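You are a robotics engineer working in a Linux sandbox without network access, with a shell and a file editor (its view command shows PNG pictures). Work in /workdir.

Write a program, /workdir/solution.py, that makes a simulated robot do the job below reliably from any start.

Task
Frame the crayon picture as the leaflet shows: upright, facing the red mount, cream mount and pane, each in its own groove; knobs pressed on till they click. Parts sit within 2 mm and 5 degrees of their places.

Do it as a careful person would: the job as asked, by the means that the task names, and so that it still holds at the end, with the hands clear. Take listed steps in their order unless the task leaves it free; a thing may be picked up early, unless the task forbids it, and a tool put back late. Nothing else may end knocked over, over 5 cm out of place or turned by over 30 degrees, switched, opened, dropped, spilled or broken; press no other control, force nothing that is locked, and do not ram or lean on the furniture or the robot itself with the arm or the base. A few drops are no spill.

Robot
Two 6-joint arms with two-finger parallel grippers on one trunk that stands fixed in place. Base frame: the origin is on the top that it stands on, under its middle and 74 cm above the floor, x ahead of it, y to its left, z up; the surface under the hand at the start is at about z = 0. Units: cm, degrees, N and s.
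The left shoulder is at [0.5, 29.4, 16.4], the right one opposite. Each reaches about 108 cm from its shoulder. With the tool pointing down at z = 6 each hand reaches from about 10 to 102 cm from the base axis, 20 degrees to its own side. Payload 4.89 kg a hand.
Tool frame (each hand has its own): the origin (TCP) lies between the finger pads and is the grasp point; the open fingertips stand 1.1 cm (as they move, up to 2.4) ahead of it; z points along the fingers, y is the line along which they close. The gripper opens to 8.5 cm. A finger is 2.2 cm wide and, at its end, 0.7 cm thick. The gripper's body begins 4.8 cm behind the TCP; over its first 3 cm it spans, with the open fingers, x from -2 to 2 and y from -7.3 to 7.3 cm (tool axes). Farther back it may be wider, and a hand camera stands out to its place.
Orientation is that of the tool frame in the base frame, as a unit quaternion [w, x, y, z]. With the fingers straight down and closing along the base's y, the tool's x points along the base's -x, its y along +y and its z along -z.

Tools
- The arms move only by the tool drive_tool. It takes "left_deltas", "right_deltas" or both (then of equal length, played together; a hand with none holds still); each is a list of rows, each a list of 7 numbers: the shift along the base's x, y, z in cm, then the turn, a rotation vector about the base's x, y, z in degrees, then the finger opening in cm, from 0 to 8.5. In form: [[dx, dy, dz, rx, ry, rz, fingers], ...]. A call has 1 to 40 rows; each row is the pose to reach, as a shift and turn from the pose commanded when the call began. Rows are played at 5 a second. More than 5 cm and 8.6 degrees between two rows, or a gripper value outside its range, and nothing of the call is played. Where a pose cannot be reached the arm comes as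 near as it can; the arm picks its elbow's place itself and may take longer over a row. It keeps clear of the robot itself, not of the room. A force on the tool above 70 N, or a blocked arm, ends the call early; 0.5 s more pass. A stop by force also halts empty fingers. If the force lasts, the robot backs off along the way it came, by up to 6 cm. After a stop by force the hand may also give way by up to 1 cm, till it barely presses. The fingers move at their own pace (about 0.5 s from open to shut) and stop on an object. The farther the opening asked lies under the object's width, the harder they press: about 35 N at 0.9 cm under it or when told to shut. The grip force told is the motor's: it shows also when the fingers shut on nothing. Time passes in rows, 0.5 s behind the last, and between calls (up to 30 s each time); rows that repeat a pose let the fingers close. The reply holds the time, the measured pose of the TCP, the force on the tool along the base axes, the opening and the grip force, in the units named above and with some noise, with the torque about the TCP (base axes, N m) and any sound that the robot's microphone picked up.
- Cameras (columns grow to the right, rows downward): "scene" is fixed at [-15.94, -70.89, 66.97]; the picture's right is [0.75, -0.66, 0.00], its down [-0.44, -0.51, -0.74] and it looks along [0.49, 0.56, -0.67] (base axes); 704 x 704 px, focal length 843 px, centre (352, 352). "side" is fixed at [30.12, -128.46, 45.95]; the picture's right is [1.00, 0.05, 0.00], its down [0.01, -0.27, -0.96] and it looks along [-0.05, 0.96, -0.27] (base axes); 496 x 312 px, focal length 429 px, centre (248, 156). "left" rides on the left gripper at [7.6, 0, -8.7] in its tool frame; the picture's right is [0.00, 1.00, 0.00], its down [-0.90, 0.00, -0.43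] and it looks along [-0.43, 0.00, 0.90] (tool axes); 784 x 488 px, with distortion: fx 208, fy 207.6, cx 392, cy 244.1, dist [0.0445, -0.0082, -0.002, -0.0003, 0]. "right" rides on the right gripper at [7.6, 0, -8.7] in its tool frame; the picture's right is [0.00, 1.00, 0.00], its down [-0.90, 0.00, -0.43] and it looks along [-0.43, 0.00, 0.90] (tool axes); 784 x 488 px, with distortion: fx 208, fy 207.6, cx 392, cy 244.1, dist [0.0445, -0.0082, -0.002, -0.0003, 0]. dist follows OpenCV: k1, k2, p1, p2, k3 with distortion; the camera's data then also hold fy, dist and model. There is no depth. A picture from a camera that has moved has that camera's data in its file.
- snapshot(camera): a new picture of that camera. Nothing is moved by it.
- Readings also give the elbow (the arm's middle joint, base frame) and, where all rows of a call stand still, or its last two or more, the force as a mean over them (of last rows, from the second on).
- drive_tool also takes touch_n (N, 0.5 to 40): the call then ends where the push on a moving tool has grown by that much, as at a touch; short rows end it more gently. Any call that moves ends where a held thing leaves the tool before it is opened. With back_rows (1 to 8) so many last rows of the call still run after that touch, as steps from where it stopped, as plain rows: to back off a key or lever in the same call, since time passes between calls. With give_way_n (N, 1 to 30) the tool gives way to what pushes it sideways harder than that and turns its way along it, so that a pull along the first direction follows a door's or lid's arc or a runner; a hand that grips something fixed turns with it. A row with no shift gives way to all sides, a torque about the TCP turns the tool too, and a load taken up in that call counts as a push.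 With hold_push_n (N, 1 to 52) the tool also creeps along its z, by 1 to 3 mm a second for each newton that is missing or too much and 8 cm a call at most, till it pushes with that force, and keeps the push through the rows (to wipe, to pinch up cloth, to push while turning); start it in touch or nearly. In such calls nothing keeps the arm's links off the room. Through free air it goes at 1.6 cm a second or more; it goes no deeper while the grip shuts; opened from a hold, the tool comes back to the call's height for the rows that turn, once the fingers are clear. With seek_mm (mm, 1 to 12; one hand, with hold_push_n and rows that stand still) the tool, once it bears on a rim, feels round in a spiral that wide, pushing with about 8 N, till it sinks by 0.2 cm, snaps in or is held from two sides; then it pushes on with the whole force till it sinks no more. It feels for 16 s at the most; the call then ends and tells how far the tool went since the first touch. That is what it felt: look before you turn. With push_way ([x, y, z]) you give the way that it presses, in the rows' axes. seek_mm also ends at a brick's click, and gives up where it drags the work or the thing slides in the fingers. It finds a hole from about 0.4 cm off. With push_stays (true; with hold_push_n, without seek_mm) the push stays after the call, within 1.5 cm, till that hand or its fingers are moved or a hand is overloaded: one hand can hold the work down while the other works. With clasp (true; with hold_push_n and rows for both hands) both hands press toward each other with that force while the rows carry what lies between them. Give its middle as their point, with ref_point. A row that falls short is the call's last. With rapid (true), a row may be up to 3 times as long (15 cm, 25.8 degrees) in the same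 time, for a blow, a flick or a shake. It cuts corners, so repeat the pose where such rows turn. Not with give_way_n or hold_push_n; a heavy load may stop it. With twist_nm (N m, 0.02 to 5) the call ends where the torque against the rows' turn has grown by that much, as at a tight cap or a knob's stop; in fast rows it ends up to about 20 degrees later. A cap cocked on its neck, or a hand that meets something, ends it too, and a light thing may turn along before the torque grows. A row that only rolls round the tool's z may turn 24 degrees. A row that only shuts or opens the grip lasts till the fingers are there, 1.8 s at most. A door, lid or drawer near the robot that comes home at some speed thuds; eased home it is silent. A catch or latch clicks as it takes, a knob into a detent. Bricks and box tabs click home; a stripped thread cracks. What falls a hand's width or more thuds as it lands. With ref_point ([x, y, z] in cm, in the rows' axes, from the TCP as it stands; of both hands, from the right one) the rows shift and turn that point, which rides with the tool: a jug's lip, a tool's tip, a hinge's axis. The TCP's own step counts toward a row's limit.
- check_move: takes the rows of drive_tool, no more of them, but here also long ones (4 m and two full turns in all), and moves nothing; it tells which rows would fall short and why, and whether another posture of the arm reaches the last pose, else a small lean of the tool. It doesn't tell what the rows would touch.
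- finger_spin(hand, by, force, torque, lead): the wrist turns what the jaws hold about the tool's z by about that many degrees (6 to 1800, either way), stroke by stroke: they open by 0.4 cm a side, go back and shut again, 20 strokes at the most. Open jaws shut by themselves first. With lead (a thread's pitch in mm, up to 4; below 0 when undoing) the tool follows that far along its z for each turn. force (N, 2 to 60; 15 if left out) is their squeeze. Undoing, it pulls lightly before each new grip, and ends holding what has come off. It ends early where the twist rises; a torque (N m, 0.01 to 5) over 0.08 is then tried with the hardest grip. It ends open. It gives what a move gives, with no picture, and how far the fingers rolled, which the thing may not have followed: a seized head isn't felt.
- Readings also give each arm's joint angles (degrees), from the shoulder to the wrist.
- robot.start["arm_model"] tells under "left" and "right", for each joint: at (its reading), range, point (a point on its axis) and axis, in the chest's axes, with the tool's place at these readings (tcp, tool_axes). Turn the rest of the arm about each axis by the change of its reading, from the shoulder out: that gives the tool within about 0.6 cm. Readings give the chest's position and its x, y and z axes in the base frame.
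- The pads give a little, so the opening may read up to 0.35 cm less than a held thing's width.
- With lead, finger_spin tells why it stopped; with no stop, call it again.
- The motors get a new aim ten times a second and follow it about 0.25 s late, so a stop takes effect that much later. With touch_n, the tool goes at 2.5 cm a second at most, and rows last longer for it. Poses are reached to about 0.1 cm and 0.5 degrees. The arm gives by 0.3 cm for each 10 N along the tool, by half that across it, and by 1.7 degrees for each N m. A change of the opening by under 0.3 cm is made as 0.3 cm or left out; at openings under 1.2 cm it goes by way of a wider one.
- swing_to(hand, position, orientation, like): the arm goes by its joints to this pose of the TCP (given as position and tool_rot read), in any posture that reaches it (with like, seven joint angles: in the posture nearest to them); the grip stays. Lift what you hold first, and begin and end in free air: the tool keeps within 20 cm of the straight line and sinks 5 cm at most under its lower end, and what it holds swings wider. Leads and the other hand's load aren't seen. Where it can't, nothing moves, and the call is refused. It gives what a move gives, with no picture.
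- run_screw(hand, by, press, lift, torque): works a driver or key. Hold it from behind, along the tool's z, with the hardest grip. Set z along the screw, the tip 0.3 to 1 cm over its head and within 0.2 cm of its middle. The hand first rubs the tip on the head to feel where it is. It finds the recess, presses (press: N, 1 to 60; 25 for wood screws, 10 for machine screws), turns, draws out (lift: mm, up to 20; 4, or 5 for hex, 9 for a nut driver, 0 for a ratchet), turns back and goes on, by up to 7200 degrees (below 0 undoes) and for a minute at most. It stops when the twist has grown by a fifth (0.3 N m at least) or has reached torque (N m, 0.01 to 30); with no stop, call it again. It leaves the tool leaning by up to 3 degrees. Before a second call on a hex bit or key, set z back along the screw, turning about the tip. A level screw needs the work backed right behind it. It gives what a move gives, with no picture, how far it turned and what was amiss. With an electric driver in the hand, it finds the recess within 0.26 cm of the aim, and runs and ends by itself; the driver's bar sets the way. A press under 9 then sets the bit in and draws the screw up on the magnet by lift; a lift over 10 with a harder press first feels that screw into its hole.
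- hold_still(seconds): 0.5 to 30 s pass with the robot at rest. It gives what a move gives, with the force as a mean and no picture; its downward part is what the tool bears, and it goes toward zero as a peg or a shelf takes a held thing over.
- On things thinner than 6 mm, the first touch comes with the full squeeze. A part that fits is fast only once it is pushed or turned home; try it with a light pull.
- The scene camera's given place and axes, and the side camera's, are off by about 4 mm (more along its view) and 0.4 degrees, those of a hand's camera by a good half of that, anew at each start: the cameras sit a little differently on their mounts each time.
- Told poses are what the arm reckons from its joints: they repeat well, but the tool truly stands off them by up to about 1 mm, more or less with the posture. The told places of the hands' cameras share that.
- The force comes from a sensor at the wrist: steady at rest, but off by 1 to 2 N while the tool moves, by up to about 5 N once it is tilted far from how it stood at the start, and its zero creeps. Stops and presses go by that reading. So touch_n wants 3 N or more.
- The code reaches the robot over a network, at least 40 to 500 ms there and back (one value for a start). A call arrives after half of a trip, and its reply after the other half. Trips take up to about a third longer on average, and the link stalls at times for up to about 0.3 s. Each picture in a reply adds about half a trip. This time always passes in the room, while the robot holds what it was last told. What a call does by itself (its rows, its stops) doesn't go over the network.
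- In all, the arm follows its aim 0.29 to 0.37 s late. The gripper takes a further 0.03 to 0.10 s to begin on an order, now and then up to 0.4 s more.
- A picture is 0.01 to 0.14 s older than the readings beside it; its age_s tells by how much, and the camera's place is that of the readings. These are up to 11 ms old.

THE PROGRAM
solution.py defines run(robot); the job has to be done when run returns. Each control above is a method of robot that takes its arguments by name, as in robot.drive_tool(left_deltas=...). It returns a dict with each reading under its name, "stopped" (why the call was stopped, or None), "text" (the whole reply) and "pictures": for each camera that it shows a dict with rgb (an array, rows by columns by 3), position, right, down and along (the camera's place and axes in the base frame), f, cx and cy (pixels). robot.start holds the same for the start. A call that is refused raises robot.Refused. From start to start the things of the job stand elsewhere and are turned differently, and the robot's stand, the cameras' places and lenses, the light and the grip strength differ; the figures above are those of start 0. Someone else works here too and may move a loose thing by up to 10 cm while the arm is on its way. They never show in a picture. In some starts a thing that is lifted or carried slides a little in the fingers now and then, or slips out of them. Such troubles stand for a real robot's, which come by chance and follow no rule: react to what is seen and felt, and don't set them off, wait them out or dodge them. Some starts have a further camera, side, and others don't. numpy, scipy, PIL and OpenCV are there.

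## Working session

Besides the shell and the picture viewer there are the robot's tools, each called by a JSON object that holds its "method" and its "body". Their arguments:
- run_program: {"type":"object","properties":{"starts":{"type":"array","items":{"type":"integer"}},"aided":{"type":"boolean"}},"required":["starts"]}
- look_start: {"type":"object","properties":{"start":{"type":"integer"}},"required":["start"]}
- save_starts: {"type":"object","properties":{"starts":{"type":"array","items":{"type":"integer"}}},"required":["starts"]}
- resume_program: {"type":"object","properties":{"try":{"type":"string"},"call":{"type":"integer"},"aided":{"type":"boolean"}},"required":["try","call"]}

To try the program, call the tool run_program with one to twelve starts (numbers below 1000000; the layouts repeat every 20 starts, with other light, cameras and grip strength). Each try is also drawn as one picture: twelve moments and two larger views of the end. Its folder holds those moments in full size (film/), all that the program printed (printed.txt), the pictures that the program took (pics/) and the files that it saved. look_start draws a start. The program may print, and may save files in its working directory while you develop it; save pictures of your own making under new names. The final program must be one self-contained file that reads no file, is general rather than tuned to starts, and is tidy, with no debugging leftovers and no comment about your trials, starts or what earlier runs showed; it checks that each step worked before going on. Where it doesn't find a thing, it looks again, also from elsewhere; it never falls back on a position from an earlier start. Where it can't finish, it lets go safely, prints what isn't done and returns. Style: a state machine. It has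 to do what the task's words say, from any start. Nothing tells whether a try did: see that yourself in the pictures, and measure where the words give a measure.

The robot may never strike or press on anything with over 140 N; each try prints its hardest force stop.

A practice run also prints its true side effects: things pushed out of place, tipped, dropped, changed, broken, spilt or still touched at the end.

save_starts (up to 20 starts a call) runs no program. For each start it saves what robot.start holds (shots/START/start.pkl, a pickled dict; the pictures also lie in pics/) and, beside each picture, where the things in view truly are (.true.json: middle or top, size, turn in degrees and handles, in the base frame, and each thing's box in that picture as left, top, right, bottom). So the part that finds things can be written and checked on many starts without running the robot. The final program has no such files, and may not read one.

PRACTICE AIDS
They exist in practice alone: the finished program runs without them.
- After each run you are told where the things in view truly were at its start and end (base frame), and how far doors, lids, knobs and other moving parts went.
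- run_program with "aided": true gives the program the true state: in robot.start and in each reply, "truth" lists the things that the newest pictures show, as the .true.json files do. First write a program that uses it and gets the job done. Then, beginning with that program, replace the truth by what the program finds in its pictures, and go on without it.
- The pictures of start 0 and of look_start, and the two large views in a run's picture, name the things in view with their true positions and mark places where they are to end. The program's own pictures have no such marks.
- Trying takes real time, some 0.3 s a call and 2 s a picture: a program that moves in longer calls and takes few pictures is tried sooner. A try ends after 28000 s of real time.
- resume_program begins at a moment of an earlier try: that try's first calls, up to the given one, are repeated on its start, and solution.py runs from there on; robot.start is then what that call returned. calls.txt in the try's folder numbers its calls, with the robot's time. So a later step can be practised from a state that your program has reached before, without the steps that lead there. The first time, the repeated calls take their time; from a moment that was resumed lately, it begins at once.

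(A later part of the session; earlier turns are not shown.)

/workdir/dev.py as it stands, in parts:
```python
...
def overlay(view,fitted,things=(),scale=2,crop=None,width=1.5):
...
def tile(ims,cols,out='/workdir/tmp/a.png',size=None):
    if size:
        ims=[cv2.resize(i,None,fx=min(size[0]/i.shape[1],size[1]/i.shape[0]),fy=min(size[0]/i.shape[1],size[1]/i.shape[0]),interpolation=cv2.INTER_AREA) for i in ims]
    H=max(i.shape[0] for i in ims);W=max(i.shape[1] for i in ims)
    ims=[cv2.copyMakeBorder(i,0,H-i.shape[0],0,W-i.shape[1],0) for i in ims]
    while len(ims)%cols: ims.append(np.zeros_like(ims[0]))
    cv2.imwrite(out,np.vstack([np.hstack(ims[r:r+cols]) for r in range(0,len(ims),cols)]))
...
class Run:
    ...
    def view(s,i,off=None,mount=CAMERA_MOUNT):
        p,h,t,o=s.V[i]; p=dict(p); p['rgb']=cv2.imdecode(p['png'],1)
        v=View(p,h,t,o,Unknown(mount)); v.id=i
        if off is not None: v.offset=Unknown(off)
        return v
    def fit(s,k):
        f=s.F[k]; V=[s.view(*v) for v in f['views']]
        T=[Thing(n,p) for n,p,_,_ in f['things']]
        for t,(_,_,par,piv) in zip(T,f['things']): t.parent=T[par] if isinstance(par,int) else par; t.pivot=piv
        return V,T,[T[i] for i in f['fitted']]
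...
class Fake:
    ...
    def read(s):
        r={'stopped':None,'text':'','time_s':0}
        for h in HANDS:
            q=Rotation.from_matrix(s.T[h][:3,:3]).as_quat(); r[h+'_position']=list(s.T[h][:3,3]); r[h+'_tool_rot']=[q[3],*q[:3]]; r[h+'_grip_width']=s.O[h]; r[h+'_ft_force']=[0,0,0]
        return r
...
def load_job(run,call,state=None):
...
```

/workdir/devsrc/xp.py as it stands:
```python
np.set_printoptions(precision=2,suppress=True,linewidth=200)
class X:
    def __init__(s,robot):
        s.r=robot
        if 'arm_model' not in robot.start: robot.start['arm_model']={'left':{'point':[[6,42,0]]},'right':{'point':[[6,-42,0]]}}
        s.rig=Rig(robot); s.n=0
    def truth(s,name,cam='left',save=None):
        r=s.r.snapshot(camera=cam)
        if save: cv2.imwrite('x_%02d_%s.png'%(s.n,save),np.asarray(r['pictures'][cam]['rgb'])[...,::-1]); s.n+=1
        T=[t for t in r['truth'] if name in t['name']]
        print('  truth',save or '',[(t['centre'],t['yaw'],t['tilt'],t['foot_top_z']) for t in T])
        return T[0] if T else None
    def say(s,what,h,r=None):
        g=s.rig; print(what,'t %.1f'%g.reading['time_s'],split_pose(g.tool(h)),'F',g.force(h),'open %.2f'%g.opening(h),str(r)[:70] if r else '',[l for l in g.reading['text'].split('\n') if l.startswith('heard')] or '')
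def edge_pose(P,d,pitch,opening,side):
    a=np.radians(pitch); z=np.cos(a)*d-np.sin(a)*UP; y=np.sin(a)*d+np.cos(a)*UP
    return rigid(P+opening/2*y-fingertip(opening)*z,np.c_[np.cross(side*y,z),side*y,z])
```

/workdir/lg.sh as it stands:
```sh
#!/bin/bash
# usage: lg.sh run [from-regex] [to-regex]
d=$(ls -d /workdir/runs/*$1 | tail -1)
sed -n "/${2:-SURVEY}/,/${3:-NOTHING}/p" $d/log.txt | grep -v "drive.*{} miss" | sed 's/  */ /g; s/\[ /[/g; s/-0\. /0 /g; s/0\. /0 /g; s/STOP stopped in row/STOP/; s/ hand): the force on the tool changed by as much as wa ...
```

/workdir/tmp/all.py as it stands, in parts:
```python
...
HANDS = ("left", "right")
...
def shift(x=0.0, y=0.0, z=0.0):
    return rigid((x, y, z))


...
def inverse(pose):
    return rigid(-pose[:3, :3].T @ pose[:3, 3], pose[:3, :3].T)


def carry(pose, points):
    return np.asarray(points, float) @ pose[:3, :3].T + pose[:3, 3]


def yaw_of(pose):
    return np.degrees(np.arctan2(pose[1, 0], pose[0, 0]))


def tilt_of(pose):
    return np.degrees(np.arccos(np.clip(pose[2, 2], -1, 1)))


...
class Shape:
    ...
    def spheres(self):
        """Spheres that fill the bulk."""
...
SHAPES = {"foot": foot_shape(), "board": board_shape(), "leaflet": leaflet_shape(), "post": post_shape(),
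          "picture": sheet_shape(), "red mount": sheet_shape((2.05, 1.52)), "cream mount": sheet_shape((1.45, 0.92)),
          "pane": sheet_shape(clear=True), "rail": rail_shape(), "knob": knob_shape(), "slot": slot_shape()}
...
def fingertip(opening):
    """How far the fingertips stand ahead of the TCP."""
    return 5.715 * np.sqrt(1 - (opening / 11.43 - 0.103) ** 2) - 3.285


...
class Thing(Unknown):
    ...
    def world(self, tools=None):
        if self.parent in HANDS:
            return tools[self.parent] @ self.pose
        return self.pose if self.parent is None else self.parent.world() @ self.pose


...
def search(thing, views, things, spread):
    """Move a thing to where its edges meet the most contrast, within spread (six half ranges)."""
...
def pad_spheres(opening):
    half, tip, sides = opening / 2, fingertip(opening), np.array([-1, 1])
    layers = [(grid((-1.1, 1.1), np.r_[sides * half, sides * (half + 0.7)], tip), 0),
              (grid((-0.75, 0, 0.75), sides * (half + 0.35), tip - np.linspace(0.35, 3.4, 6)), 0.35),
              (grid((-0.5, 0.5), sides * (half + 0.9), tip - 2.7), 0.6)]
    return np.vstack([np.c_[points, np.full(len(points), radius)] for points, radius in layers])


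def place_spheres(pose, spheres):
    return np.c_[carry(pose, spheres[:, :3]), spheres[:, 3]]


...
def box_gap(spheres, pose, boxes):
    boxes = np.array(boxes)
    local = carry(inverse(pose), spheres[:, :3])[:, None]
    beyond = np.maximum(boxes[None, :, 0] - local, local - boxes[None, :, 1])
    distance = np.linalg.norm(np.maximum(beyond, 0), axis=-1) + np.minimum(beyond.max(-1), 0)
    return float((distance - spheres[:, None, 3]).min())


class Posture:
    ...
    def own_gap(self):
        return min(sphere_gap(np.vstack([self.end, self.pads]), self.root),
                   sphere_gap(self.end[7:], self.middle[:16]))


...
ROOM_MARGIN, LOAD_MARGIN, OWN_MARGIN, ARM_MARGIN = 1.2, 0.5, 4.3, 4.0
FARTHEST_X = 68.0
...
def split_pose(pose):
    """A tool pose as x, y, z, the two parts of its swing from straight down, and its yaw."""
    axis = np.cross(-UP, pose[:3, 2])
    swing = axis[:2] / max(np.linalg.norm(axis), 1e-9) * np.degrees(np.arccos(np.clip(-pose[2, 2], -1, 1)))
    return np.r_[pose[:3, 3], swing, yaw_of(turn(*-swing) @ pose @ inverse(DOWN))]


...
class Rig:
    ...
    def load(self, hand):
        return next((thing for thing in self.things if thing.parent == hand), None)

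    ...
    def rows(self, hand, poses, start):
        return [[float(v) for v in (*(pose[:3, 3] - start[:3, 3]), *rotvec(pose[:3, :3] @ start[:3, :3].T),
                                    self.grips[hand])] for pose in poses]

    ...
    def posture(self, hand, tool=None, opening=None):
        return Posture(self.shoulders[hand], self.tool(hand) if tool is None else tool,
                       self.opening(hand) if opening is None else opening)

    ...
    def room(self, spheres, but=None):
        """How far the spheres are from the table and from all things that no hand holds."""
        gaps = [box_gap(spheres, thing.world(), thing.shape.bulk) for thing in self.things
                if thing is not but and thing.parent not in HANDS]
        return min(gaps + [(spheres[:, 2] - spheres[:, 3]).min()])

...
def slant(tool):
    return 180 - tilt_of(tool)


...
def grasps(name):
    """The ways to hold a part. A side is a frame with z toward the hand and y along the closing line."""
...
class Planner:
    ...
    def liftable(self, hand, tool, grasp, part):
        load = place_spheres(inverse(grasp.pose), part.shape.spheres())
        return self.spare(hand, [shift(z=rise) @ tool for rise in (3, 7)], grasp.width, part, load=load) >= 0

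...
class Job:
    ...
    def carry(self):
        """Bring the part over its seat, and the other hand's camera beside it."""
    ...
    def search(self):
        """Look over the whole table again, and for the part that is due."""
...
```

```bash
cd /workdir && W=200 ./lg.sh 038_start206 "FOUND pane .35" "FOUND pane .38" | grep -v "fit#.*\(foot\|board\|leaflet\) \[[0-9]*, [0-9]*, [0-9]*, " | head -90
```

```text
1027.0 FOUND pane [35.22 22.06 8.34] z axis [-0.13 0.02 0.99] y axis [0.93 0.35 0.11] [([35.2, 22.1, 8.3], -70.0, 7)]
1027.0 misfit pane [-17.62 3.9 -0.24 6.46 -3.6 -1.92]
1027.0 == PLAN pane left call 352 cpu 235
1027.0 plan left pane grasp [0 0 11.29 0 0 180 ] open 2.6 direct True
1027.0 == APPROACH pane left call 352 cpu 236
1040.0 fit#551 pane [104] 0.91 moved [0 0.01 -0.01 -0.06 0 0.1 ]
1045.2 drive left {'touch_n': 5} miss [-0.05 -0.04 -0.01 -0.23 -0.16 0.07] F [0.9 0.5 0.2] open 2.60 
1048.1 == GRASP pane left call 360 cpu 236
1054.3 drive left {'touch_n': 15} rel [17.23 -4.52 1.81 5.5 9.6 177.76] F [0.7 0.5 -0.6] open 0.20 
1057.2 == CARRY pane left call 364 cpu 236
1067.4 fit#555 board [106] 0.93 moved [0.07 -0.04 0 0 0 0 ]
1071.7 == ALIGN pane left call 368 cpu 237
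1071.7 fit#558 foot [107, 108] 0.84 moved [-0.02 -0.02 0.04 0 0 -0.04]
1071.7 fit#561 pane [107, 108] 0.68 moved [-0.02 0 0.03 -0.01 -0.13 -0.04]
1071.7 fit#564 pane [107, 108] 0.62 moved [0.03 0.02 0.04 0.09 0.08 0.06]
1071.7 fit#567 pane [107, 108] 0.68 moved [0 0 0.01 0.01 0 -0.02]
1071.7 joint#568 [107, 108] foot 0.83 [0 0.01 0 0 0 -0.02] | pane 0.68 [0 0 -0.02 -0.02 0.05 0.01] | post 0.72 [0.01 0 0 0 0.01 -0.09] | post 0.81 [-0.01 -0.01 0 0.02 -0.01 -0.17] off [0.1 0.04 -0.01 
1079.2 drive left {'touch_n': 3} rel [-0.01 -0.01 12.78 0.43 0.16 0.19] F [0.9 0.4 -0.4] open 0.20 
1079.2 == INSERT pane left call 372 cpu 239
1083.5 drive left {'touch_n': 4} rel [-0.02 0.01 11.6 0.43 0.16 0.19] F [0.4 0.8 0 ] open 0.20 
1090.0 drive left {'touch_n': 4} rel [-0.05 -0.01 3.69 0.33 0.1 0.19] F [1. 0.5 -0.3] open 0.20 
1091.9 drive left {'touch_n': 4} rel [-0.06 0 3.42 0.43 0.16 0.19] F [1.1 0.4 -0.2] open 0.20 
1091.9 == RELEASE pane left call 375 cpu 239
1091.9 fit#570 foot [109] 0.87 moved [-0.18 0.08 -0.03 0 0 -0.02]
1096.8 == VERIFY pane left call 378 cpu 239
1096.8 fit#573 foot [110, 111] 0.81 moved [0.22 -0.08 0.05 0 0 0.03]
1096.8 fit#575 pane [110, 111] 0.69 moved [0 -0.01 -0.01 -0.02 0 -0.02]
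1096.8 fit#577 pane [110, 111] 0.81 moved [-0.05 -0.02 -0.04 0.04 -0.02 0.06]
1096.8 fit#579 pane [110, 111] 0.80 moved [0.07 -0.07 -0.1 -0.6 0.14 -0.08]
1096.8 misfit pane [-0.05 -0.02 0.56 0.04 -0.02 0.06]
1096.8 !! TROUBLE the pane is not in its place
1096.8 == RECOVER pane left call 380 cpu 240
1096.8 == SEARCH pane left call 380 cpu 240
1152.2 fit#635 pane [112, 113, 114, 115, 116, 117, 118] 0.42 moved [-0.1 0.01 0.09 0.7 -0.14 -0.3 ]
1152.2 fit#637 pane [112, 113, 114, 115, 116, 117, 118] 0.49 moved [-0.07 0.2 -0.08 0.49 0.03 0.66]
1152.2 fit#639 pane [112, 113, 114, 115, 116, 117, 118] 0.34 moved [0.13 -0.02 -0.01 -0.7 -0.21 -0.27]
1152.2 fit#641 pane [112, 113, 114, 115, 116, 117, 118] 0.46 moved [0 0.07 -0.06 -1.86 -0.17 0.25]
1152.2 fit#643 pane [112, 113, 114, 115, 116, 117, 118] 0.29 moved [0.25 0.1 0.05 0.7 0.28 -0.22]
1152.2 fit#645 pane [112, 113, 114, 115, 116, 117, 118] 0.78 moved [0 -0.04 0.01 -0.22 0.24 -0.02]
1152.2 fit#647 pane [112, 113, 114, 115, 116, 117, 118] 0.79 moved [0 0.04 0.01 0.22 -0.25 -0.02]
1152.2 fit#649 pane [112, 113, 114, 115, 116, 117, 118] 0.20 moved [0 -0.01 0 -0.27 -0.34 -0.68]
1191.2 fit#652 pane [119, 120, 121] 0.79 moved [0 0.02 0 0.15 0.22 0 ]
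1191.2 fit#655 pane [119, 120, 121] 0.93 moved [-0.08 -0.06 0.28 -0.54 -1.34 -0.02]
1191.2 fit#658 pane [119, 120, 121] 0.89 moved [-0.86 -0.26 0.02 2.73 -1.76 0.26]
1191.2 fit#661 pane [119, 120, 121] 0.60 moved [-0.09 0.1 -0.06 1.14 0.09 0.19]
1191.2 fit#663 pane [119, 120, 121] 0.93 moved [0 0 0 0 0 -0.]
1215.2 fit#666 pane [122, 123, 124] 0.89 moved [0.28 -0.33 0.03 3.15 -0.22 0.13]
1215.2 fit#669 pane [122, 123, 124] 0.69 moved [0.03 -0.01 0 0.27 -3.67 2.72]
1215.2 fit#672 pane [122, 123, 124] 0.86 moved [0.03 -0.28 0.26 3.56 -2.65 1.07]
1215.2 fit#675 pane [122, 123, 124] 0.75 moved [0.33 0.37 0.37 -1.25 -0.23 0.31]
1215.2 fit#677 pane [122, 123, 124] 0.89 moved [0 0 0 0 0 -0.]
1215.2 FOUND pane [38.47 4.62 8.7 ] z axis [0.05 0.02 1. ] y axis [-0.93 -0.38 0.05] [([38.3, 4.2, 8.7], 112.0, 0)]
```

```bash
cd /workdir && grep -A8 -E "^21[4-8] " runs/038_start201/texts.txt | grep -E "^2|left" | cut -c1-330 | head -30; cat > tmp/v.py <<'EOF'
from dev import *
R=Run('038_start206'); 
ims=[]
for k in (575,577):
    V,T,F=R.fit(k); ims+=[overlay(v,F,T,4,'auto') for v in V]
R=Run('038_start201'); V,T,F=R.fit(310); ims+=[overlay(v,F,T,2,None) for v in V]; ims.append(cv2.resize(R.view(63).rgb[...,::-1].astype(np.uint8),None,fx=2,fy=2))
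tile(ims,2,size=(780,490))
EOF
./py tmp/v.py
```

```text
214 drive_tool {} time_s: 554.2
left_position: [36.65, 19.98, 12.26]
left_tool_rot: [-0.279, 0.737, -0.602, 0.129]
left_ft_force: [-0.3, -0.5, -0.4]
left_wrist_torque: [0.09, -0.04, 0.06]
left_grip_width: 2.6
left_grasp_force: 0.1
left_joint angles: [33.9, -5.0, 0.0, 145.5, 160.3, 120.4, 130.0]
left_elbow: [2.5, 43.5, 58.69]
215 drive_tool {} time_s: 555.9
left_position: [36.64, 19.98, 12.26]
left_tool_rot: [-0.277, 0.737, -0.603, 0.128]
left_ft_force: [-1.6, -0.3, -0.5]
left_mean force: [-1.4, -0.27, -0.65]
left_wrist_torque: [0.06, -0.01, 0.05]
left_grip_width: 1.35
left_grasp_force: 3.6
left_joint angles: [33.9, -5.1, 0.0, 145.4, 160.0, 120.3, 130.0]
216 drive_tool {} time_s: 562.2
left_position: [36.55, 19.98, 12.3]
left_tool_rot: [-0.273, 0.739, -0.603, 0.124]
left_ft_force: [-5.2, -1.5, 3.0]
left_mean force: [-4.14, -0.87, 0.97]
left_wrist_torque: [-0.05, 0.27, 0.13]
left_grip_width: 1.09
left_grasp_force: 36.3
left_joint angles: [33.6, -5.6, 0.0, 145.1, 158.7, 119.7, 130.2]
217 drive_tool {} time_s: 564.8
left_position: [36.52, 19.97, 12.37]
left_tool_rot: [-0.269, 0.741, -0.603, 0.123]
```

View /workdir/tmp/a.png

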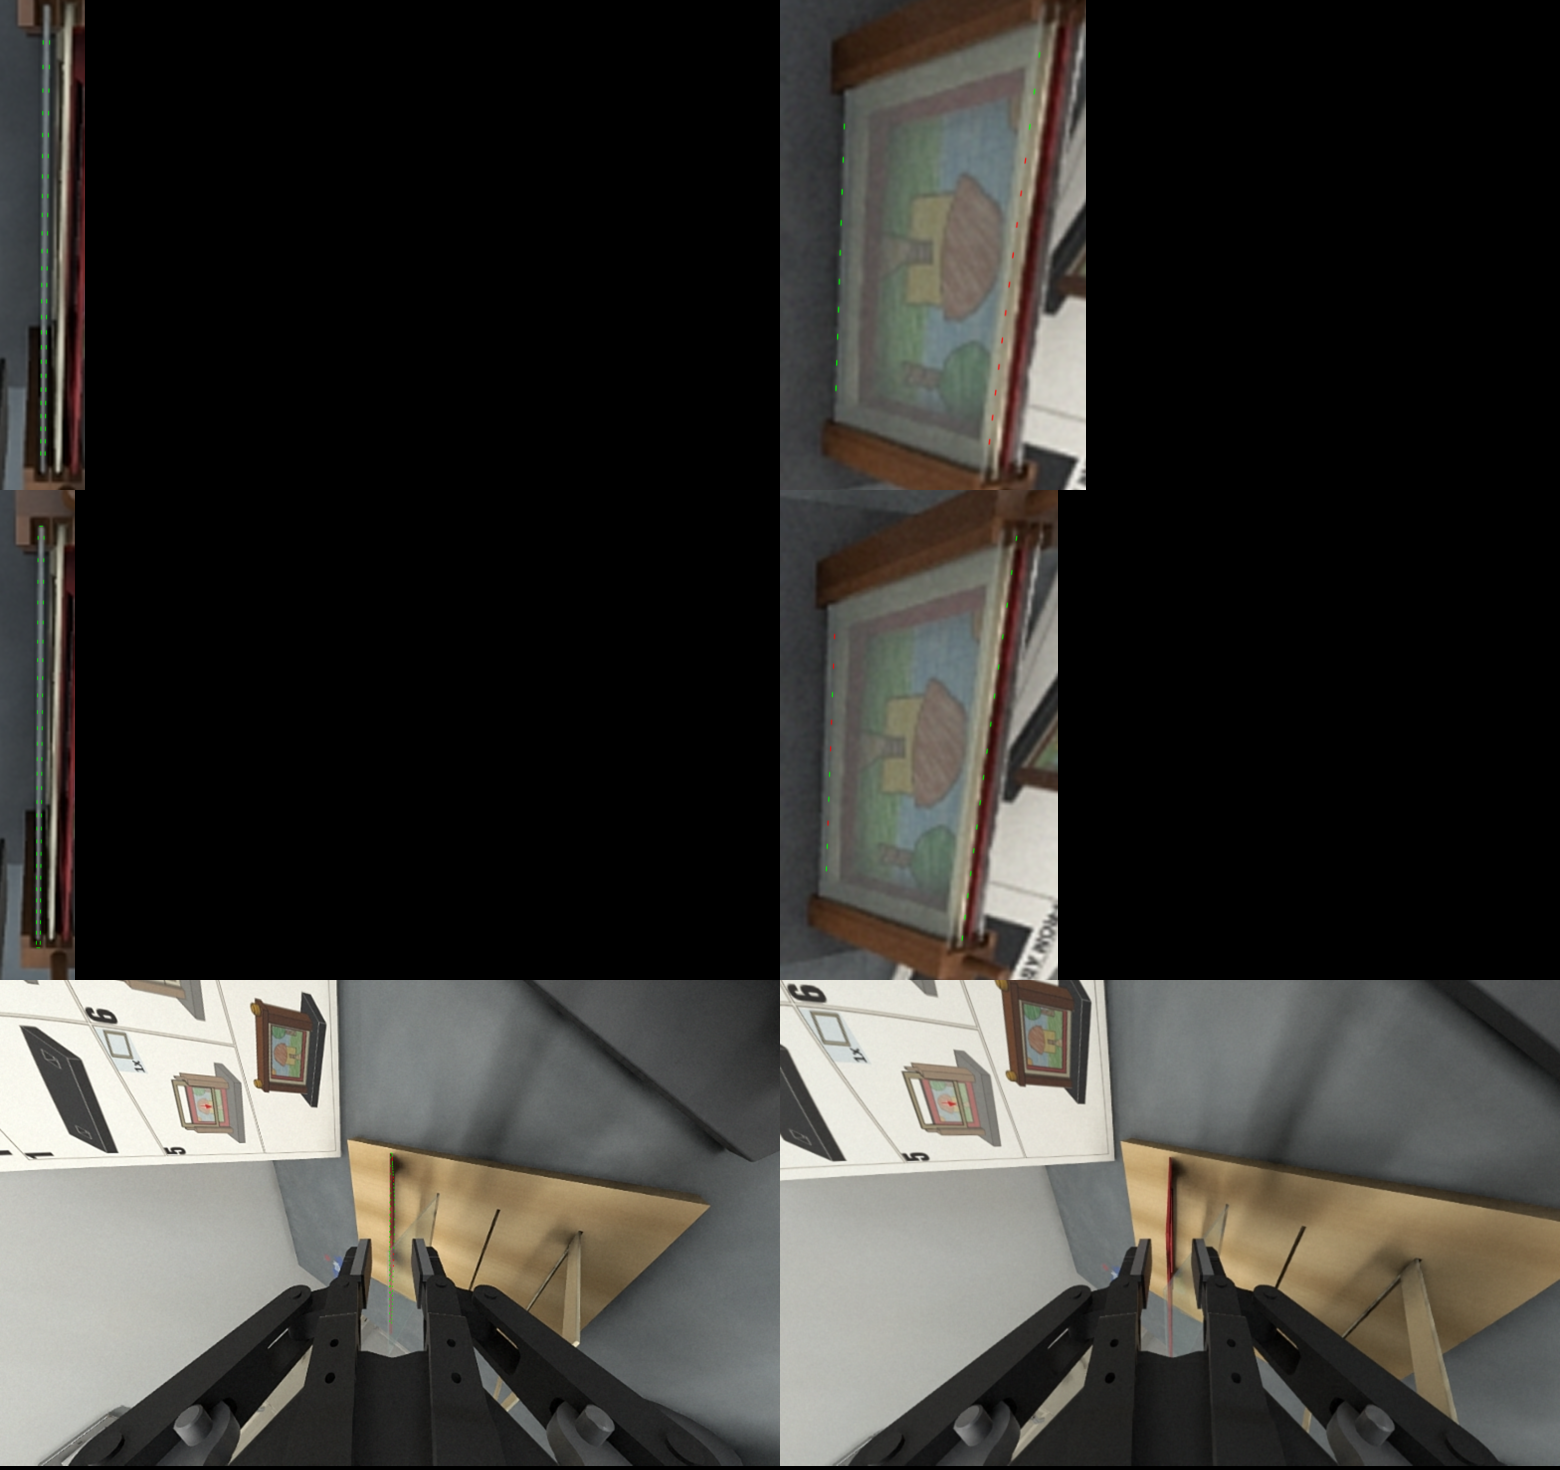

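```bash
cd /workdir && grep -E "== PLAN" runs/038_start213/log.txt runs/038_start201/log.txt | cut -c1-120; cat > tmp/why.py <<'EOF'
from dev import *
import sys,collections
job=load_job(sys.argv[1],int(sys.argv[2]),'plan'); P=job.planner; rig=job.rig; part=job.part; P.tried=[]
for t in rig.things: print(t.name,t.world()[:3,3].round(1),round(yaw_of(t.world())),round(tilt_of(t.world())))
C=collections.Counter(); rows=[]
for g in grasps(part.name):
    tool=part.world()@g.pose
    if slant(tool)>=58+3*tool[2,3]: C['slant']+=1; continue
    for hand in HANDS:
        op=g.width+1.1
        pr=min(rig.room(place_spheres(tool@shift(z=-b),pad_spheres(o)),part) for b in (0,1.5,3) for o in (op,g.width))
        if pr<0.04: C['pads']+=1; continue
        po=rig.posture(hand,tool,op)
        if not po.reached: C['reach']+=1; continue
        gaps={t.name:round(box_gap(np.vstack([po.root[4:],po.middle,po.end]),t.world(),t.shape.bulk),1) for t in rig.things if t is not part}
        gaps['table']=round((po.spheres[4:,2]-po.spheres[4:,3]).min(),1); gaps['own']=round(po.own_gap()-OWN_MARGIN+1.2,1); gaps['far']=round(FARTHEST_X-(po.spheres[:,0]+po.spheres[:,3]).max()+1.2,1)
        k=min(gaps,key=gaps.get); rows.append((gaps[k],k,hand,g.pose[:3,3].round(1),round(slant(tool)),round(po.roll),round(pr,2),P.liftable(hand,tool,g,part)))
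print(C)
for r in sorted(rows,key=lambda r:-r[0])[:14]: print(r)
EOF
./py tmp/why.py 038_start213 $(grep -E "== PLAN picture" runs/038_start213/log.txt | head -1 | sed 's/.*call \([0-9]*\).*/\1/')
```

```text
runs/038_start213/log.txt:  78.2 == PLAN   call 37 cpu 17
runs/038_start213/log.txt: 145.4 == PLAN  right call 64 cpu 25
runs/038_start213/log.txt: 211.8 == PLAN  right call 92 cpu 33
runs/038_start213/log.txt: 332.2 == PLAN picture left call 131 cpu 75
runs/038_start213/log.txt: 428.5 == PLAN picture left call 156 cpu 117
runs/038_start213/log.txt: 635.0 == PLAN picture left call 217 cpu 195
runs/038_start213/log.txt: 928.0 == PLAN picture left call 305 cpu 313
runs/038_start201/log.txt:  77.9 == PLAN   call 37 cpu 16
runs/038_start201/log.txt: 132.8 == PLAN  right call 65 cpu 21
runs/038_start201/log.txt: 185.2 == PLAN  right call 90 cpu 26
runs/038_start201/log.txt: 307.1 == PLAN picture left call 130 cpu 71
runs/038_start201/log.txt: 410.2 == PLAN  left call 164 cpu 89
runs/038_start201/log.txt: 530.0 == PLAN red mount left call 203 cpu 132
runs/038_start201/log.txt: 654.7 == PLAN red mount left call 245 cpu 173
runs/038_start201/log.txt: 770.0 == PLAN red mount right call 282 cpu 216
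runs/038_start201/log.txt: 901.4 == PLAN red mount left call 321 cpu 261
runs/038_start201/log.txt:1014.3 == PLAN red mount right call 352 cpu 310
runs/038_start201/log.txt:1151.5 == PLAN red mount right call 387 cpu 365
runs/038_start201/log.txt:1270.2 == PLAN red mount right call 420 cpu 407
foot [39.4 10.5 -0. ] 102 0
leaflet [53.   7.5  0. ] 0 0
board [ 33.5 -22.3   0. ] -76 0
board [36.2 44.7  0. ] -86 0
post [37.6 19.3  1.2] -78 0
post [41.2  1.7  1.2] 102 0
rail [ 31.6 -14.5   2.6] 14 0
knob [ 27.5 -22.8   1.8] -76 0
knob [ 29.3 -30.1   1.8] -76 0
cream mount [25.7 43.9  0.6] 94 3
picture [32.  44.3  1.9] 94 32
pane [37.9 44.8  0.6] 94 3
red mount [44.2 45.2  0.6] 94 3
Counter({'pads': 620, 'slant': 476, 'reach': 41})
(1.1, 'pane', 'left', array([9. , 0. , 4.5]), 73, -39, 1.55, True)
(0.8, 'pane', 'left', array([8.9, 0. , 4.7]), 66, -42, 1.42, True)
(0.8, 'pane', 'left', array([8.9, 0. , 4.7]), 66, 138, 1.42, True)
(0.7, 'pane', 'left', array([9.1, 0. , 8.4]), 81, -36, 0.12, False)
(0.7, 'pane', 'left', array([9.1, 0. , 8.4]), 81, 144, 0.12, False)
(0.6, 'pane', 'left', array([9. , 0. , 6.6]), 73, -39, 0.59, False)
(0.6, 'pane', 'left', array([9. , 0. , 6.6]), 73, 141, 0.59, False)
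(0.5, 'pane', 'left', array([8.8, 0. , 4.8]), 61, -44, 1.32, False)
(0.5, 'pane', 'left', array([8.8, 0. , 4.8]), 61, 136, 1.32, False)
(0.4, 'pane', 'left', array([7.7, 0. , 4. ]), 73, -39, 1.23, False)
(0.3, 'pane', 'left', array([8.9, 0. , 6.8]), 66, -42, 0.43, False)
(0.3, 'pane', 'left', array([8.9, 0. , 6.8]), 66, 138, 0.43, False)
(0.3, 'foot', 'left', array([-9. ,  0. ,  8.7]), 73, -125, 0.07, False)
(0.2, 'pane', 'left', array([7.7, 0. , 4. ]), 66, -42, 1.04, False)
```

```bash
cd /workdir && grep -E "  plan" runs/038_start201/log.txt | tail -5; grep -A3 -E "^(32[3-7]) " runs/038_start201/texts.txt | grep -E "^3" | cut -c1-150;  awk '/^32[3-7] /{p=1} /^328 /{p=0} p' runs/038_start201/texts.txt | grep -E "right_(position|tool_rot|ft|grip)"; ls runs/038_start201/film runs/038_start201/pics | head -30; cat > tmp/v.py <<'EOF'
from dev import *
job=load_job('038_start201',321,'slide'); hand,press,way=job.move; print(hand,split_pose(press),way)
for t in job.rig.things: print(t.name,t.world()[:3,3].round(1),round(yaw_of(t.world())),round(tilt_of(t.world())))
print('tips',[carry(inverse(job.part.world())@press,(0,y,fingertip(4))) for y in (-2,2)])
R=Run('038_start201'); 
import re
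L=[l for l in open(R.d+'/log.txt') if 'fit#' in l and 'red mount' in l and 895<float(l.split()[0])<902]
k=int(re.search(r'#(\d+)',L[-1])[1]); V,T,F=R.fit(k)
tile([overlay(v,F,T,2,None) for v in V],2,size=(780,490))
EOF
./py tmp/v.py
```

```text
 770.0   plan left red mount grasp [  6.24  -0.    12.66   0.    10.   180.  ] open 2.6 direct True
 901.4   plan right red mount [-1.13 -0.99  0.  ]
1014.3   plan right red mount [-1.13 -0.99  0.  ]
1151.5   plan right red mount [-1.13 -0.99  0.  ]
1270.2   plan right red mount [-1.34 -0.66  0.  ]
323 drive_tool {} time_s: 919.8
324 drive_tool {} time_s: 921.9
325 drive_tool {'touch_n': 4} time_s: 925.3
326 drive_tool {'hold_push_n': 5} time_s: 928.0
327 drive_tool {} time_s: 930.9
right_position: [48.13, 14.61, 14.48]
right_tool_rot: [0.008, 0.975, -0.22, 0.031]
right_ft_force: [0.5, -0.1, 0.3]
right_grip_width: 4.03
right_position: [50.52, 28.17, 6.18]
right_tool_rot: [0.0, 0.995, 0.101, -0.001]
right_ft_force: [0.3, -0.1, 0.8]
right_grip_width: 4.03
right_position: [50.56, 28.17, 4.2]
right_tool_rot: [0.0, 0.995, 0.101, -0.001]
right_ft_force: [0.0, -0.1, 1.2]
right_grip_width: 4.03
right_position: [49.54, 27.23, 4.18]
right_tool_rot: [0.0, 0.995, 0.101, 0.003]
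right_ft_force: [2.4, 0.8, 5.8]
right_grip_width: 4.03
right_position: [49.4, 27.17, 11.95]
right_tool_rot: [0.0, 0.995, 0.101, 0.0]
right_ft_force: [0.4, -0.1, 0.3]
right_grip_width: 4.03
runs/038_start201/film:
00_0s.png
01_46s.png
02_85s.png
03_124s.png
04_182s.png
05_266s.png
06_450s.png
07_646s.png
08_849s.png
09_1007s.png
10_1197s.png
11_1332s.png

runs/038_start201/pics:
000_left.json
000_left.png
000_right.json
000_right.png
000_scene.json
000_scene.png
000_side.json
000_side.png
007_left.json
007_left.png
010_left.json
010_left.png
013_right.json
013_right.png
016_right.json
right [  50.556   28.165    4.232   -0.       0.    -168.623] [-1.126 -0.992  0.   ]
foot [31.3  2.2  0. ] 157 0
leaflet [53.3  2.   0. ] -1 0
board [ 34.8 -33.8   0. ] -95 0
board [36.4 29.6  0. ] -79 0
post [39.5 -1.4  1.2] 156 0
post [23.   5.7  1.2] -23 0
rail [ 35.5 -25.8   2.6] -5 0
knob [ 28.9 -32.3   1.8] -95 0
knob [ 28.3 -39.8   1.8] -95 0
cream mount [26.1 27.5  0.6] 101 2
picture [31.7  3.2  2.7] 156 0
pane [38.3 29.9  0.6] 101 2
red mount [51.1 28.3  1.9] -79 89
tips [array([-2.   ,  0.091,  0.601]), array([2.   , 0.109, 0.601])]
```

View /workdir/tmp/a.png

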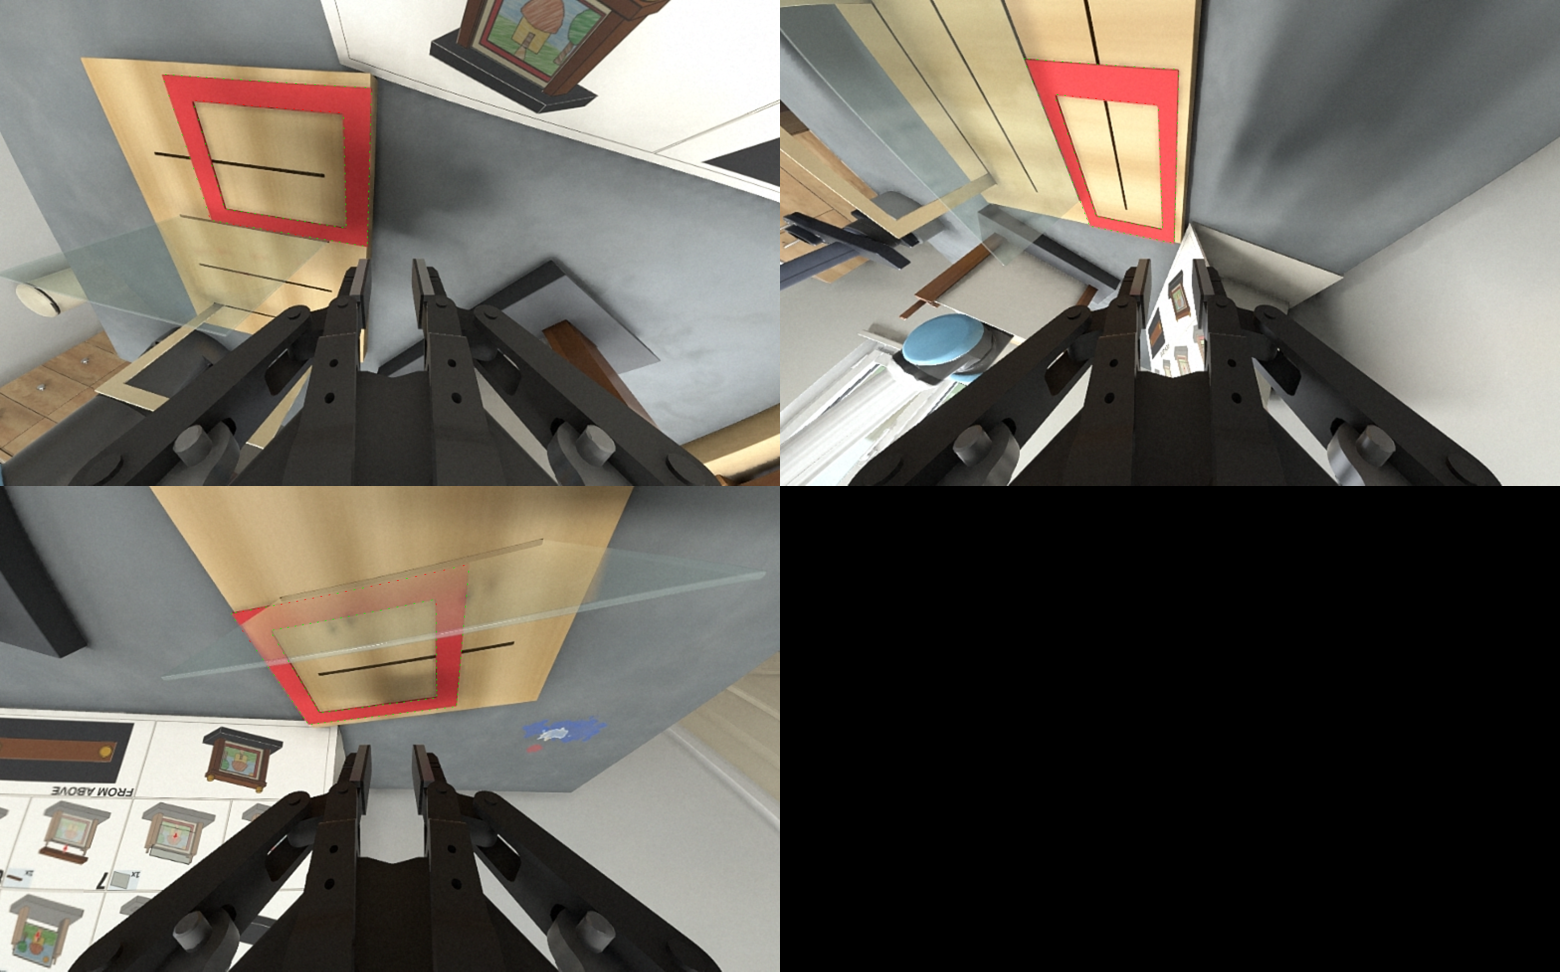

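```bash
cd /workdir && for d in runs/*/; do [ -f $d/log.txt ] && grep -B400 -m3 "slipped" $d/log.txt 2>/dev/null | grep -E "== |slipped" | grep -B1 slipped | grep -v "^--" | paste - - | sed "s#^#$(basename $d) #" | sed 's/  */ /g' | cut -c1-150; done; grep -A1 -h "slipped" runs/0[0-3]*/log.txt >/dev/null; sed -n 40,80p tmp/dry.py; cat tmp/dry2.py; grep -n "def edge_pose" -A12 devsrc/xp.py
```

```text
            state=nxt
            if len(out)>30: return out+['LOOP']
        except Trouble as e:
            return out+['!!%s %s'%(state.name,e)]
    return out
if __name__=='__main__':
    dev.print=lambda *a:None
    for n in map(int,sys.argv[1:]):
        t0=time.time(); job=make(n); print(n,' '.join(go(job)),'%.0fs'%(time.time()-t0),flush=True)
# layouts with a board or the foot moved
from tmp.dry import *
dev.print=lambda *a:None
for seed in map(int,sys.argv[1:]):
    t0=time.time(); rng=np.random.default_rng(seed); job=make(seed%20); T=job.rig.things
    for tries in range(200):
        k=rng.choice([0,2,3,3]); old=T[k].pose; a=rng.uniform(0,2*np.pi); d=rng.uniform(3,10)
        T[k].pose=shift(d*np.cos(a),d*np.sin(a))@old@turn(z=rng.uniform(-15,15))
        sp=place_spheres(T[k].pose,T[k].shape.spheres())
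        if all(box_gap(sp,t.pose,t.shape.bulk)>1 for t in T[:4] if t is not T[k]) and np.abs(sp[:,1]).max()<60 and sp[:,0].min()>14: break
        T[k].pose=old
    print(seed,T[k].name,k,T[k].pose[:2,3].round(0),' '.join(go(job)),'%.0fs'%(time.time()-t0),flush=True)
15:def edge_pose(P,d,pitch,opening,side):
16-    a=np.radians(pitch); z=np.cos(a)*d-np.sin(a)*UP; y=np.sin(a)*d+np.cos(a)*UP
17-    return rigid(P+opening/2*y-fingertip(opening)*z,np.c_[np.cross(side*y,z),side*y,z])
```

```bash
cd /workdir && for d in runs/0[0-3]*/; do f=$d/log.txt; [ -f $f ] || continue; grep -q INDUCED $f && continue; n=$(grep -cE "TROUBLE" $f); [ $n -gt 0 ] && echo "$(basename $d): $(grep -E '== |TROUBLE' $f | grep -B1 TROUBLE | grep -v '^--' | paste - - | sed 's/  */ /g; s/call [0-9]* cpu [0-9]*//; s/!! TROUBLE//' | cut -c1-100 | head -4 | tr '\n' ';')"; done | cut -c1-330; ls runs | wc -l; ls runs/0{1,2}*/ -d | tr '\n' ' ' | sed 's#runs/##g'
```

```text
007_start21:  69.1 == IDENTIFY 	 81.6  the pane is not where it was;
008_start21:  130.7 == INSERT post right 	 133.6  the post did not go in;
009_start21:  128.2 == INSERT post right 	 131.2  the post did not go in;
012_start21:  382.3 == PLAN cream mount left 	 382.3  there is no clear grasp for the pane;
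013_start21:  397.9 == GRASP pane left 	 406.8  the pane did not come free;
014_start40:  118.4 == CARRY post right 	 122.8  the fingers do not have the post;
014_start42:  402.1 == GRASP cream mount right 	 409.7  the cream mount did not come free;
014_start43:  209.7 == INSERT post right 	 213.2  the post did not go in;
026_start103:  125.5 == CARRY post right 	 134.1  the right arm did not arrive (stopped in row 36 (right hand): th; 301.1 == CARRY post right 	 302.7  there is no clear way for the post; 330.6 == CARRY post right 	 357.6  there is no clear way for the post; 383.5 == CARRY post right 	 407.1  there is no clear way for the post;
026_start107:  139.8 == CARRY post right 	 142.0  the right arm did not arrive (stopped in row 5 (right hand): the; 374.9 == VERIFY post right 	 374.9  the post is not where it was; 565.0 == CARRY post right 	 567.2  there is no clear way for the post; 601.0 == CARRY post right 	 625.4  there is no clear way for the post;
026_start21:  663.4 == GRASP knob right 	 669.8  the knob did not come along;
026_start43:  531.8 == VERIFY cream mount left 	 531.8  the cream mount is not in its place; 698.6 == GRASP cream mount left 	 707.1  the fingers do not have the cream mount as they should; 806.9 == VERIFY cream mount left 	 806.9  the cream mount is not in its place; 928.4 == PLAN cream mount left 	 928.4  there is no clear gra
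027_start103:  190.4 == CARRY post right 	 194.7  the right arm did not arrive (stopped in row 13 (right hand): th; 307.2 == PLAN post right 	 307.2  there is no clear grasp for the post; 431.1 == PLAN post right 	 431.1  there is no clear grasp for the post; 556.5 == PLAN post right 	 556.5  there is no clear grasp for the post
027_start107:  406.1 == APPROACH cream mount right 	 414.3  there is no clear way to the cream mount; 521.5 == APPROACH cream mount right 	 549.6  there is no clear way to the cream mount; 656.7 == APPROACH cream mount right 	 682.7  there is no clear way to the cream mount; 785.7 == APPROACH cream mount right 	 809.9  there is 
027_start43:  546.4 == CARRY rail right 	 549.4  the right arm did not arrive (stopped in row 5 (right hand): the;
027_start48:  326.8 == APPROACH cream mount right 	 332.8  there is no clear way to the cream mount; 431.1 == APPROACH cream mount right 	 456.4  there is no clear way to the cream mount; 552.1 == APPROACH cream mount right 	 575.3  there is no clear way to the cream mount; 675.6 == APPROACH cream mount right 	 696.2  there is n
028_start103:  713.4 == CARRY knob right 	 717.2  the right arm did not arrive (stopped in row 12 (right hand): th;1101.2 == CARRY knob right 	1103.8  the right arm did not arrive (stopped in row 6 (right hand): the;
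028_start128:  596.3 == INSERT rail right 	 602.8  the rail did not go in; 697.8 == VERIFY rail right 	 697.8  the rail is not where it was; 899.0 == VERIFY rail left 	 899.0  the rail is not where it was;1099.0 == VERIFY rail left 	1099.0  the rail is not where it was;
028_start132:  418.7 == INSERT cream mount left 	 421.7  the cream mount did not go in;
028_start134:  112.7 == CARRY post right 	 140.3  the left arm did not arrive (it fell short); 171.0 == CARRY post right 	 222.3  the left arm did not arrive (it fell short);
030_start128:  608.1 == VERIFY rail right 	 608.1  the rail is not where it was; 877.8 == VERIFY knob right 	 877.8  the knob is not in its place;1039.0 == ALIGN knob left 	1046.0  the knob touched something on its way down;1102.9 == ALIGN knob left 	1111.3  the knob touched something on its way down;
034_start132:  449.3 == INSERT cream mount left 	 451.8  the cream mount did not go in;
034_start134:  406.7 == ALIGN cream mount left 	 416.8  the cream mount is not where it was;
70
010_start21/ 011_start21/ 012_start21/ 013_start21/ 014_start40/ 014_start42/ 014_start43/ 014_start45/ 015_start101/ 015_start21/ 015_start40/ 015_start42/ 016_start102/ 016_start103/ 016_start104/ 016_start105/ 016_start106/ 016_start107/ 016_start110/ 016_start111/ 017_start21/ 018_start21/ 019_start21/ 020_start21/ 021_start21/ 022_start21/ 023_start21/ 024_start21/ 025_start21/ 026_start103/ 026_start107/ 026_start21/ 026_start43/ 027_start103/ 027_start107/ 027_start43/ 027_start48/ 028_start103/ 028_start122/ 028_start127/ 028_start128/ 028_start132/ 028_start134/ 029_start134/ 
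```

```bash
cd /workdir && cat > tmp/slips.py <<'EOF'
import glob,re,os
for d in sorted(glob.glob('/workdir/runs/0[1-3]*')):
    f=d+'/log.txt'
    if not os.path.exists(f) or int(os.path.basename(d)[:3])<14: continue
    L=open(f).read().split('\n'); out=[]; st=None; induced=False; depth=None
    for l in L:
        m=re.search(r'== (\w+) ?(post|picture|red mount|cream mount|pane|rail|knob)?',l)
        if m:
            st,p=m[1],m[2]
            if st=='CARRY': induced=False; out.append(p[:4].strip())
        if 'INDUCED' in l: induced=True; out[-1]+='(ind)'
        if 'TROUBLE' in l and not induced and st in('CARRY','ALIGN','GRASP','INSERT','EXAMINE') and out and re.search('stopped in row|slipped|not have',l): out[-1]+='(DROP:%s)'%st
    if out: print(os.path.basename(d),' '.join(out)[:170])
EOF
./py tmp/slips.py; grep -h "left the\|leaves\|slid" runs/02[678]*/texts.txt | cut -c1-250 | sort | uniq -c | head
```

```text
014_start40 post(DROP:CARRY)
014_start42 post post pict red
014_start43 post post
014_start45 post post pict red crea pane rail knob knob
026_start103 post(DROP:CARRY) post post post post post post post post post post post
026_start107 post(DROP:CARRY) post post post post post post post post post post post post
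026_start21 post post pict red crea pane rail knob knob
026_start43 post post pict red crea(DROP:GRASP) crea(DROP:GRASP) crea
027_start103 post post(DROP:CARRY)
027_start107 post post pict red
027_start43 post post pict red crea pane rail(DROP:CARRY) rail knob knob
027_start48 post post pict red
028_start103 post post pict red crea pane rail knob knob(DROP:CARRY) knob knob(DROP:CARRY) knob
028_start122 post post pict red crea pane rail knob knob
028_start127 post post pict red crea pane rail knob knob
028_start128 post post pict red crea pane rail rail rail rail rail
028_start132 post post pict red crea crea
028_start134 post post post
030_start128 rail knob knob knob knob
033_start128 rail knob knob
034_start132 post post pict red crea crea pane rail knob knob
034_start134 post post pict red crea crea pane rail knob knob
035_start134 crea
036_start132 crea
037_start200 post(ind) post post post(ind) post pict red crea pane rail(ind) rail rail rail rail rail rail knob(ind) knob knob(ind) knob knob
037_start205 post(ind)
037_start209 post(ind) post
038_start201 post post pict(ind) pict red(ind)
038_start206 post post pict(ind) pict red(ind) red crea(ind) crea crea pane(ind) pane
038_start213 post post pict(ind)
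      1 stopped in row 12 (right hand): the held thing left the tool; the commanded pose is now the measured one
      1 stopped in row 13 (right hand): the held thing left the tool; the commanded pose is now the measured one
      1 stopped in row 36 (right hand): the held thing left the tool; the commanded pose is now the measured one
      2 stopped in row 5 (right hand): the held thing left the tool; the commanded pose is now the measured one
      1 stopped in row 6 (right hand): the held thing left the tool; the commanded pose is now the measured one
```

```bash
cd /workdir && cat > tmp/slips2.py <<'EOF'
from dev import *
for d in sorted(glob.glob('/workdir/runs/0[23]*')):
    if not os.path.exists(d+'/states.pkl'): continue
    S=pickle.load(open(d+'/states.pkl','rb')); out=[]; p0=None
    class U(pickle.Unpickler):
        def persistent_load(s,p): return globals()[p[1]] if p[0]=='c' else SHAPES[p[1]] if p[0]=='s' else None
    for n,st,data in S:
        if st in('carry','insert'):
            try: j=U(io.BytesIO(data)).load()
            except Exception as e: continue
            c=(j.part.pose@j.part.shape.centre)[:3,3]
            if st=='carry': p0=c
            elif p0 is not None: out.append('%s %.1f'%(j.part.name[:4],np.linalg.norm(c-p0))); p0=None
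    if out: print(os.path.basename(d),' | '.join(out)[:170])
EOF
./py tmp/slips2.py
```

```text
026_start103 post 0.0
026_start107 post 3.8
026_start21 post 0.0 | post 0.0 | pict 0.6 | red  0.1 | crea 0.1 | pane 0.0 | rail 0.0 | knob 0.1 | knob 0.2
026_start43 post 0.5 | post 0.0 | pict 0.0 | red  0.5 | crea 0.1 | crea 1.4 | crea 1.2
027_start103 post 0.1
027_start107 post 0.5 | post 0.5 | pict 0.0 | red  0.1
027_start43 post 0.0 | post 0.1 | pict 0.1 | red  2.4 | crea 0.1 | pane 0.1 | rail 0.0 | knob 0.1 | knob 0.1
027_start48 post 0.1 | post 0.0 | pict 0.2 | red  0.2
028_start103 post 0.2 | post 0.0 | pict 0.0 | red  0.1 | crea 0.0 | pane 0.1 | rail 0.1 | knob 0.0 | knob 0.1
028_start122 post 0.2 | post 0.0 | pict 0.1 | red  0.9 | crea 1.5 | pane 0.1 | rail 0.1 | knob 0.2 | knob 0.0
028_start127 post 0.0 | post 0.1 | pict 0.0 | red  0.1 | crea 0.0 | pane 0.1 | rail 0.1 | knob 0.1 | knob 0.1
028_start128 post 0.0 | post 0.0 | pict 0.3 | red  0.2 | crea 0.2 | pane 0.1 | rail 0.1 | rail 0.0 | rail 0.1 | rail 0.0 | rail 0.2
028_start132 post 0.1 | post 0.0 | pict 0.2 | red  0.2 | crea 0.1
030_start128 rail 0.2 | knob 0.0
033_start128 rail 0.1 | knob 0.1 | knob 0.1
034_start132 post 0.1 | post 0.0 | pict 0.2 | red  0.2 | crea 0.2 | crea 0.1 | pane 0.1 | rail 0.1 | knob 0.1 | knob 0.0
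034_start134 post 0.0 | post 0.0 | pict 0.0 | red  0.1 | crea 0.2 | pane 0.2 | rail 0.0 | knob 0.1 | knob 0.1
035_start134 crea 0.1
036_start132 crea 0.2
037_start200 post 0.0 | post 0.0 | pict 0.1 | red  0.2 | crea 0.1 | pane 0.1 | rail 0.1 | rail 0.0 | rail 0.0 | rail 0.1 | rail 0.1 | rail 0.1 | knob 0.0 | knob 0.0
038_start201 post 0.0 | post 0.0 | pict 0.1
038_start206 post 0.0 | post 0.0 | pict 0.1 | red  0.1 | crea 0.2 | pane 0.0
038_start213 post 0.0 | post 0.0
```

```bash
cd /workdir && for r in 038_start201 038_start206; do grep -E "FOUND|fit#.*(picture|mount|pane) \[([0-9]+, ){6}" runs/$r/log.txt | awk '/FOUND/{print s, "|", $3,$4,$5,$6,$7; s=""; next} {for(i=1;i<=NF;i++) if($i=="moved") s=s" "$(i-1)}' | cut -c1-150; done
```

```text
 0.91 0.63 0.61 0.64 0.58 0.33 0.24 0.19 | picture [29.12 8.18 5.06] z
 0.83 0.38 0.39 0.44 0.38 0.57 0.49 0.30 | red mount [39.38 26.73 6.8
 0.85 0.60 0.44 0.44 0.43 | red mount [40.1 26.82 6.79]
 0.83 0.59 0.38 0.41 0.52 0.45 0.39 | red mount [41.18 26.8 6.78]
 0.85 0.72 0.75 0.28 | red mount [45.22 27.09 1.94]
 0.84 0.46 0.44 0.33 | red mount [45.17 26.98 1.89]
 0.85 0.45 0.47 0.28 | red mount [45.14 26.96 1.86]
 0.85 0.71 0.73 0.31 | red mount [45.14 26.91 1.95]
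 0.90 0.67 0.47 0.46 0.45 0.24 0.26 0.18 | picture [36.07 26.03 7.33] z
 0.66 0.59 0.45 0.80 0.46 0.55 0.56 0.42 | red mount [40.3 41.7 6.51]
 0.88 0.44 0.44 0.22 | cream mount [41.26 22.62 2.17]
 0.74 0.59 0.50 0.60 0.55 0.58 0.59 0.16 | pane [35.22 22.06 8.34] z
 0.42 0.49 0.34 0.46 0.29 0.78 0.79 0.20 | pane [38.47 4.62 8.7 ]
 0.73 0.68 0.60 0.65 0.67 0.78 0.78 0.26 | pane [38.75 4.11 8.19] z
 0.85 0.48 0.00 0.84 0.82 0.78 0.78 0.15 0.43 0.52 0.84 0.45 0.85 0.84 0.84 0.22 | pane [39.59 3.02 -0.13] z
 0.55 0.52 0.37 0.38 0.49 0.78 0.78 0.21 | pane [38.7 4.7 7.94] z
```

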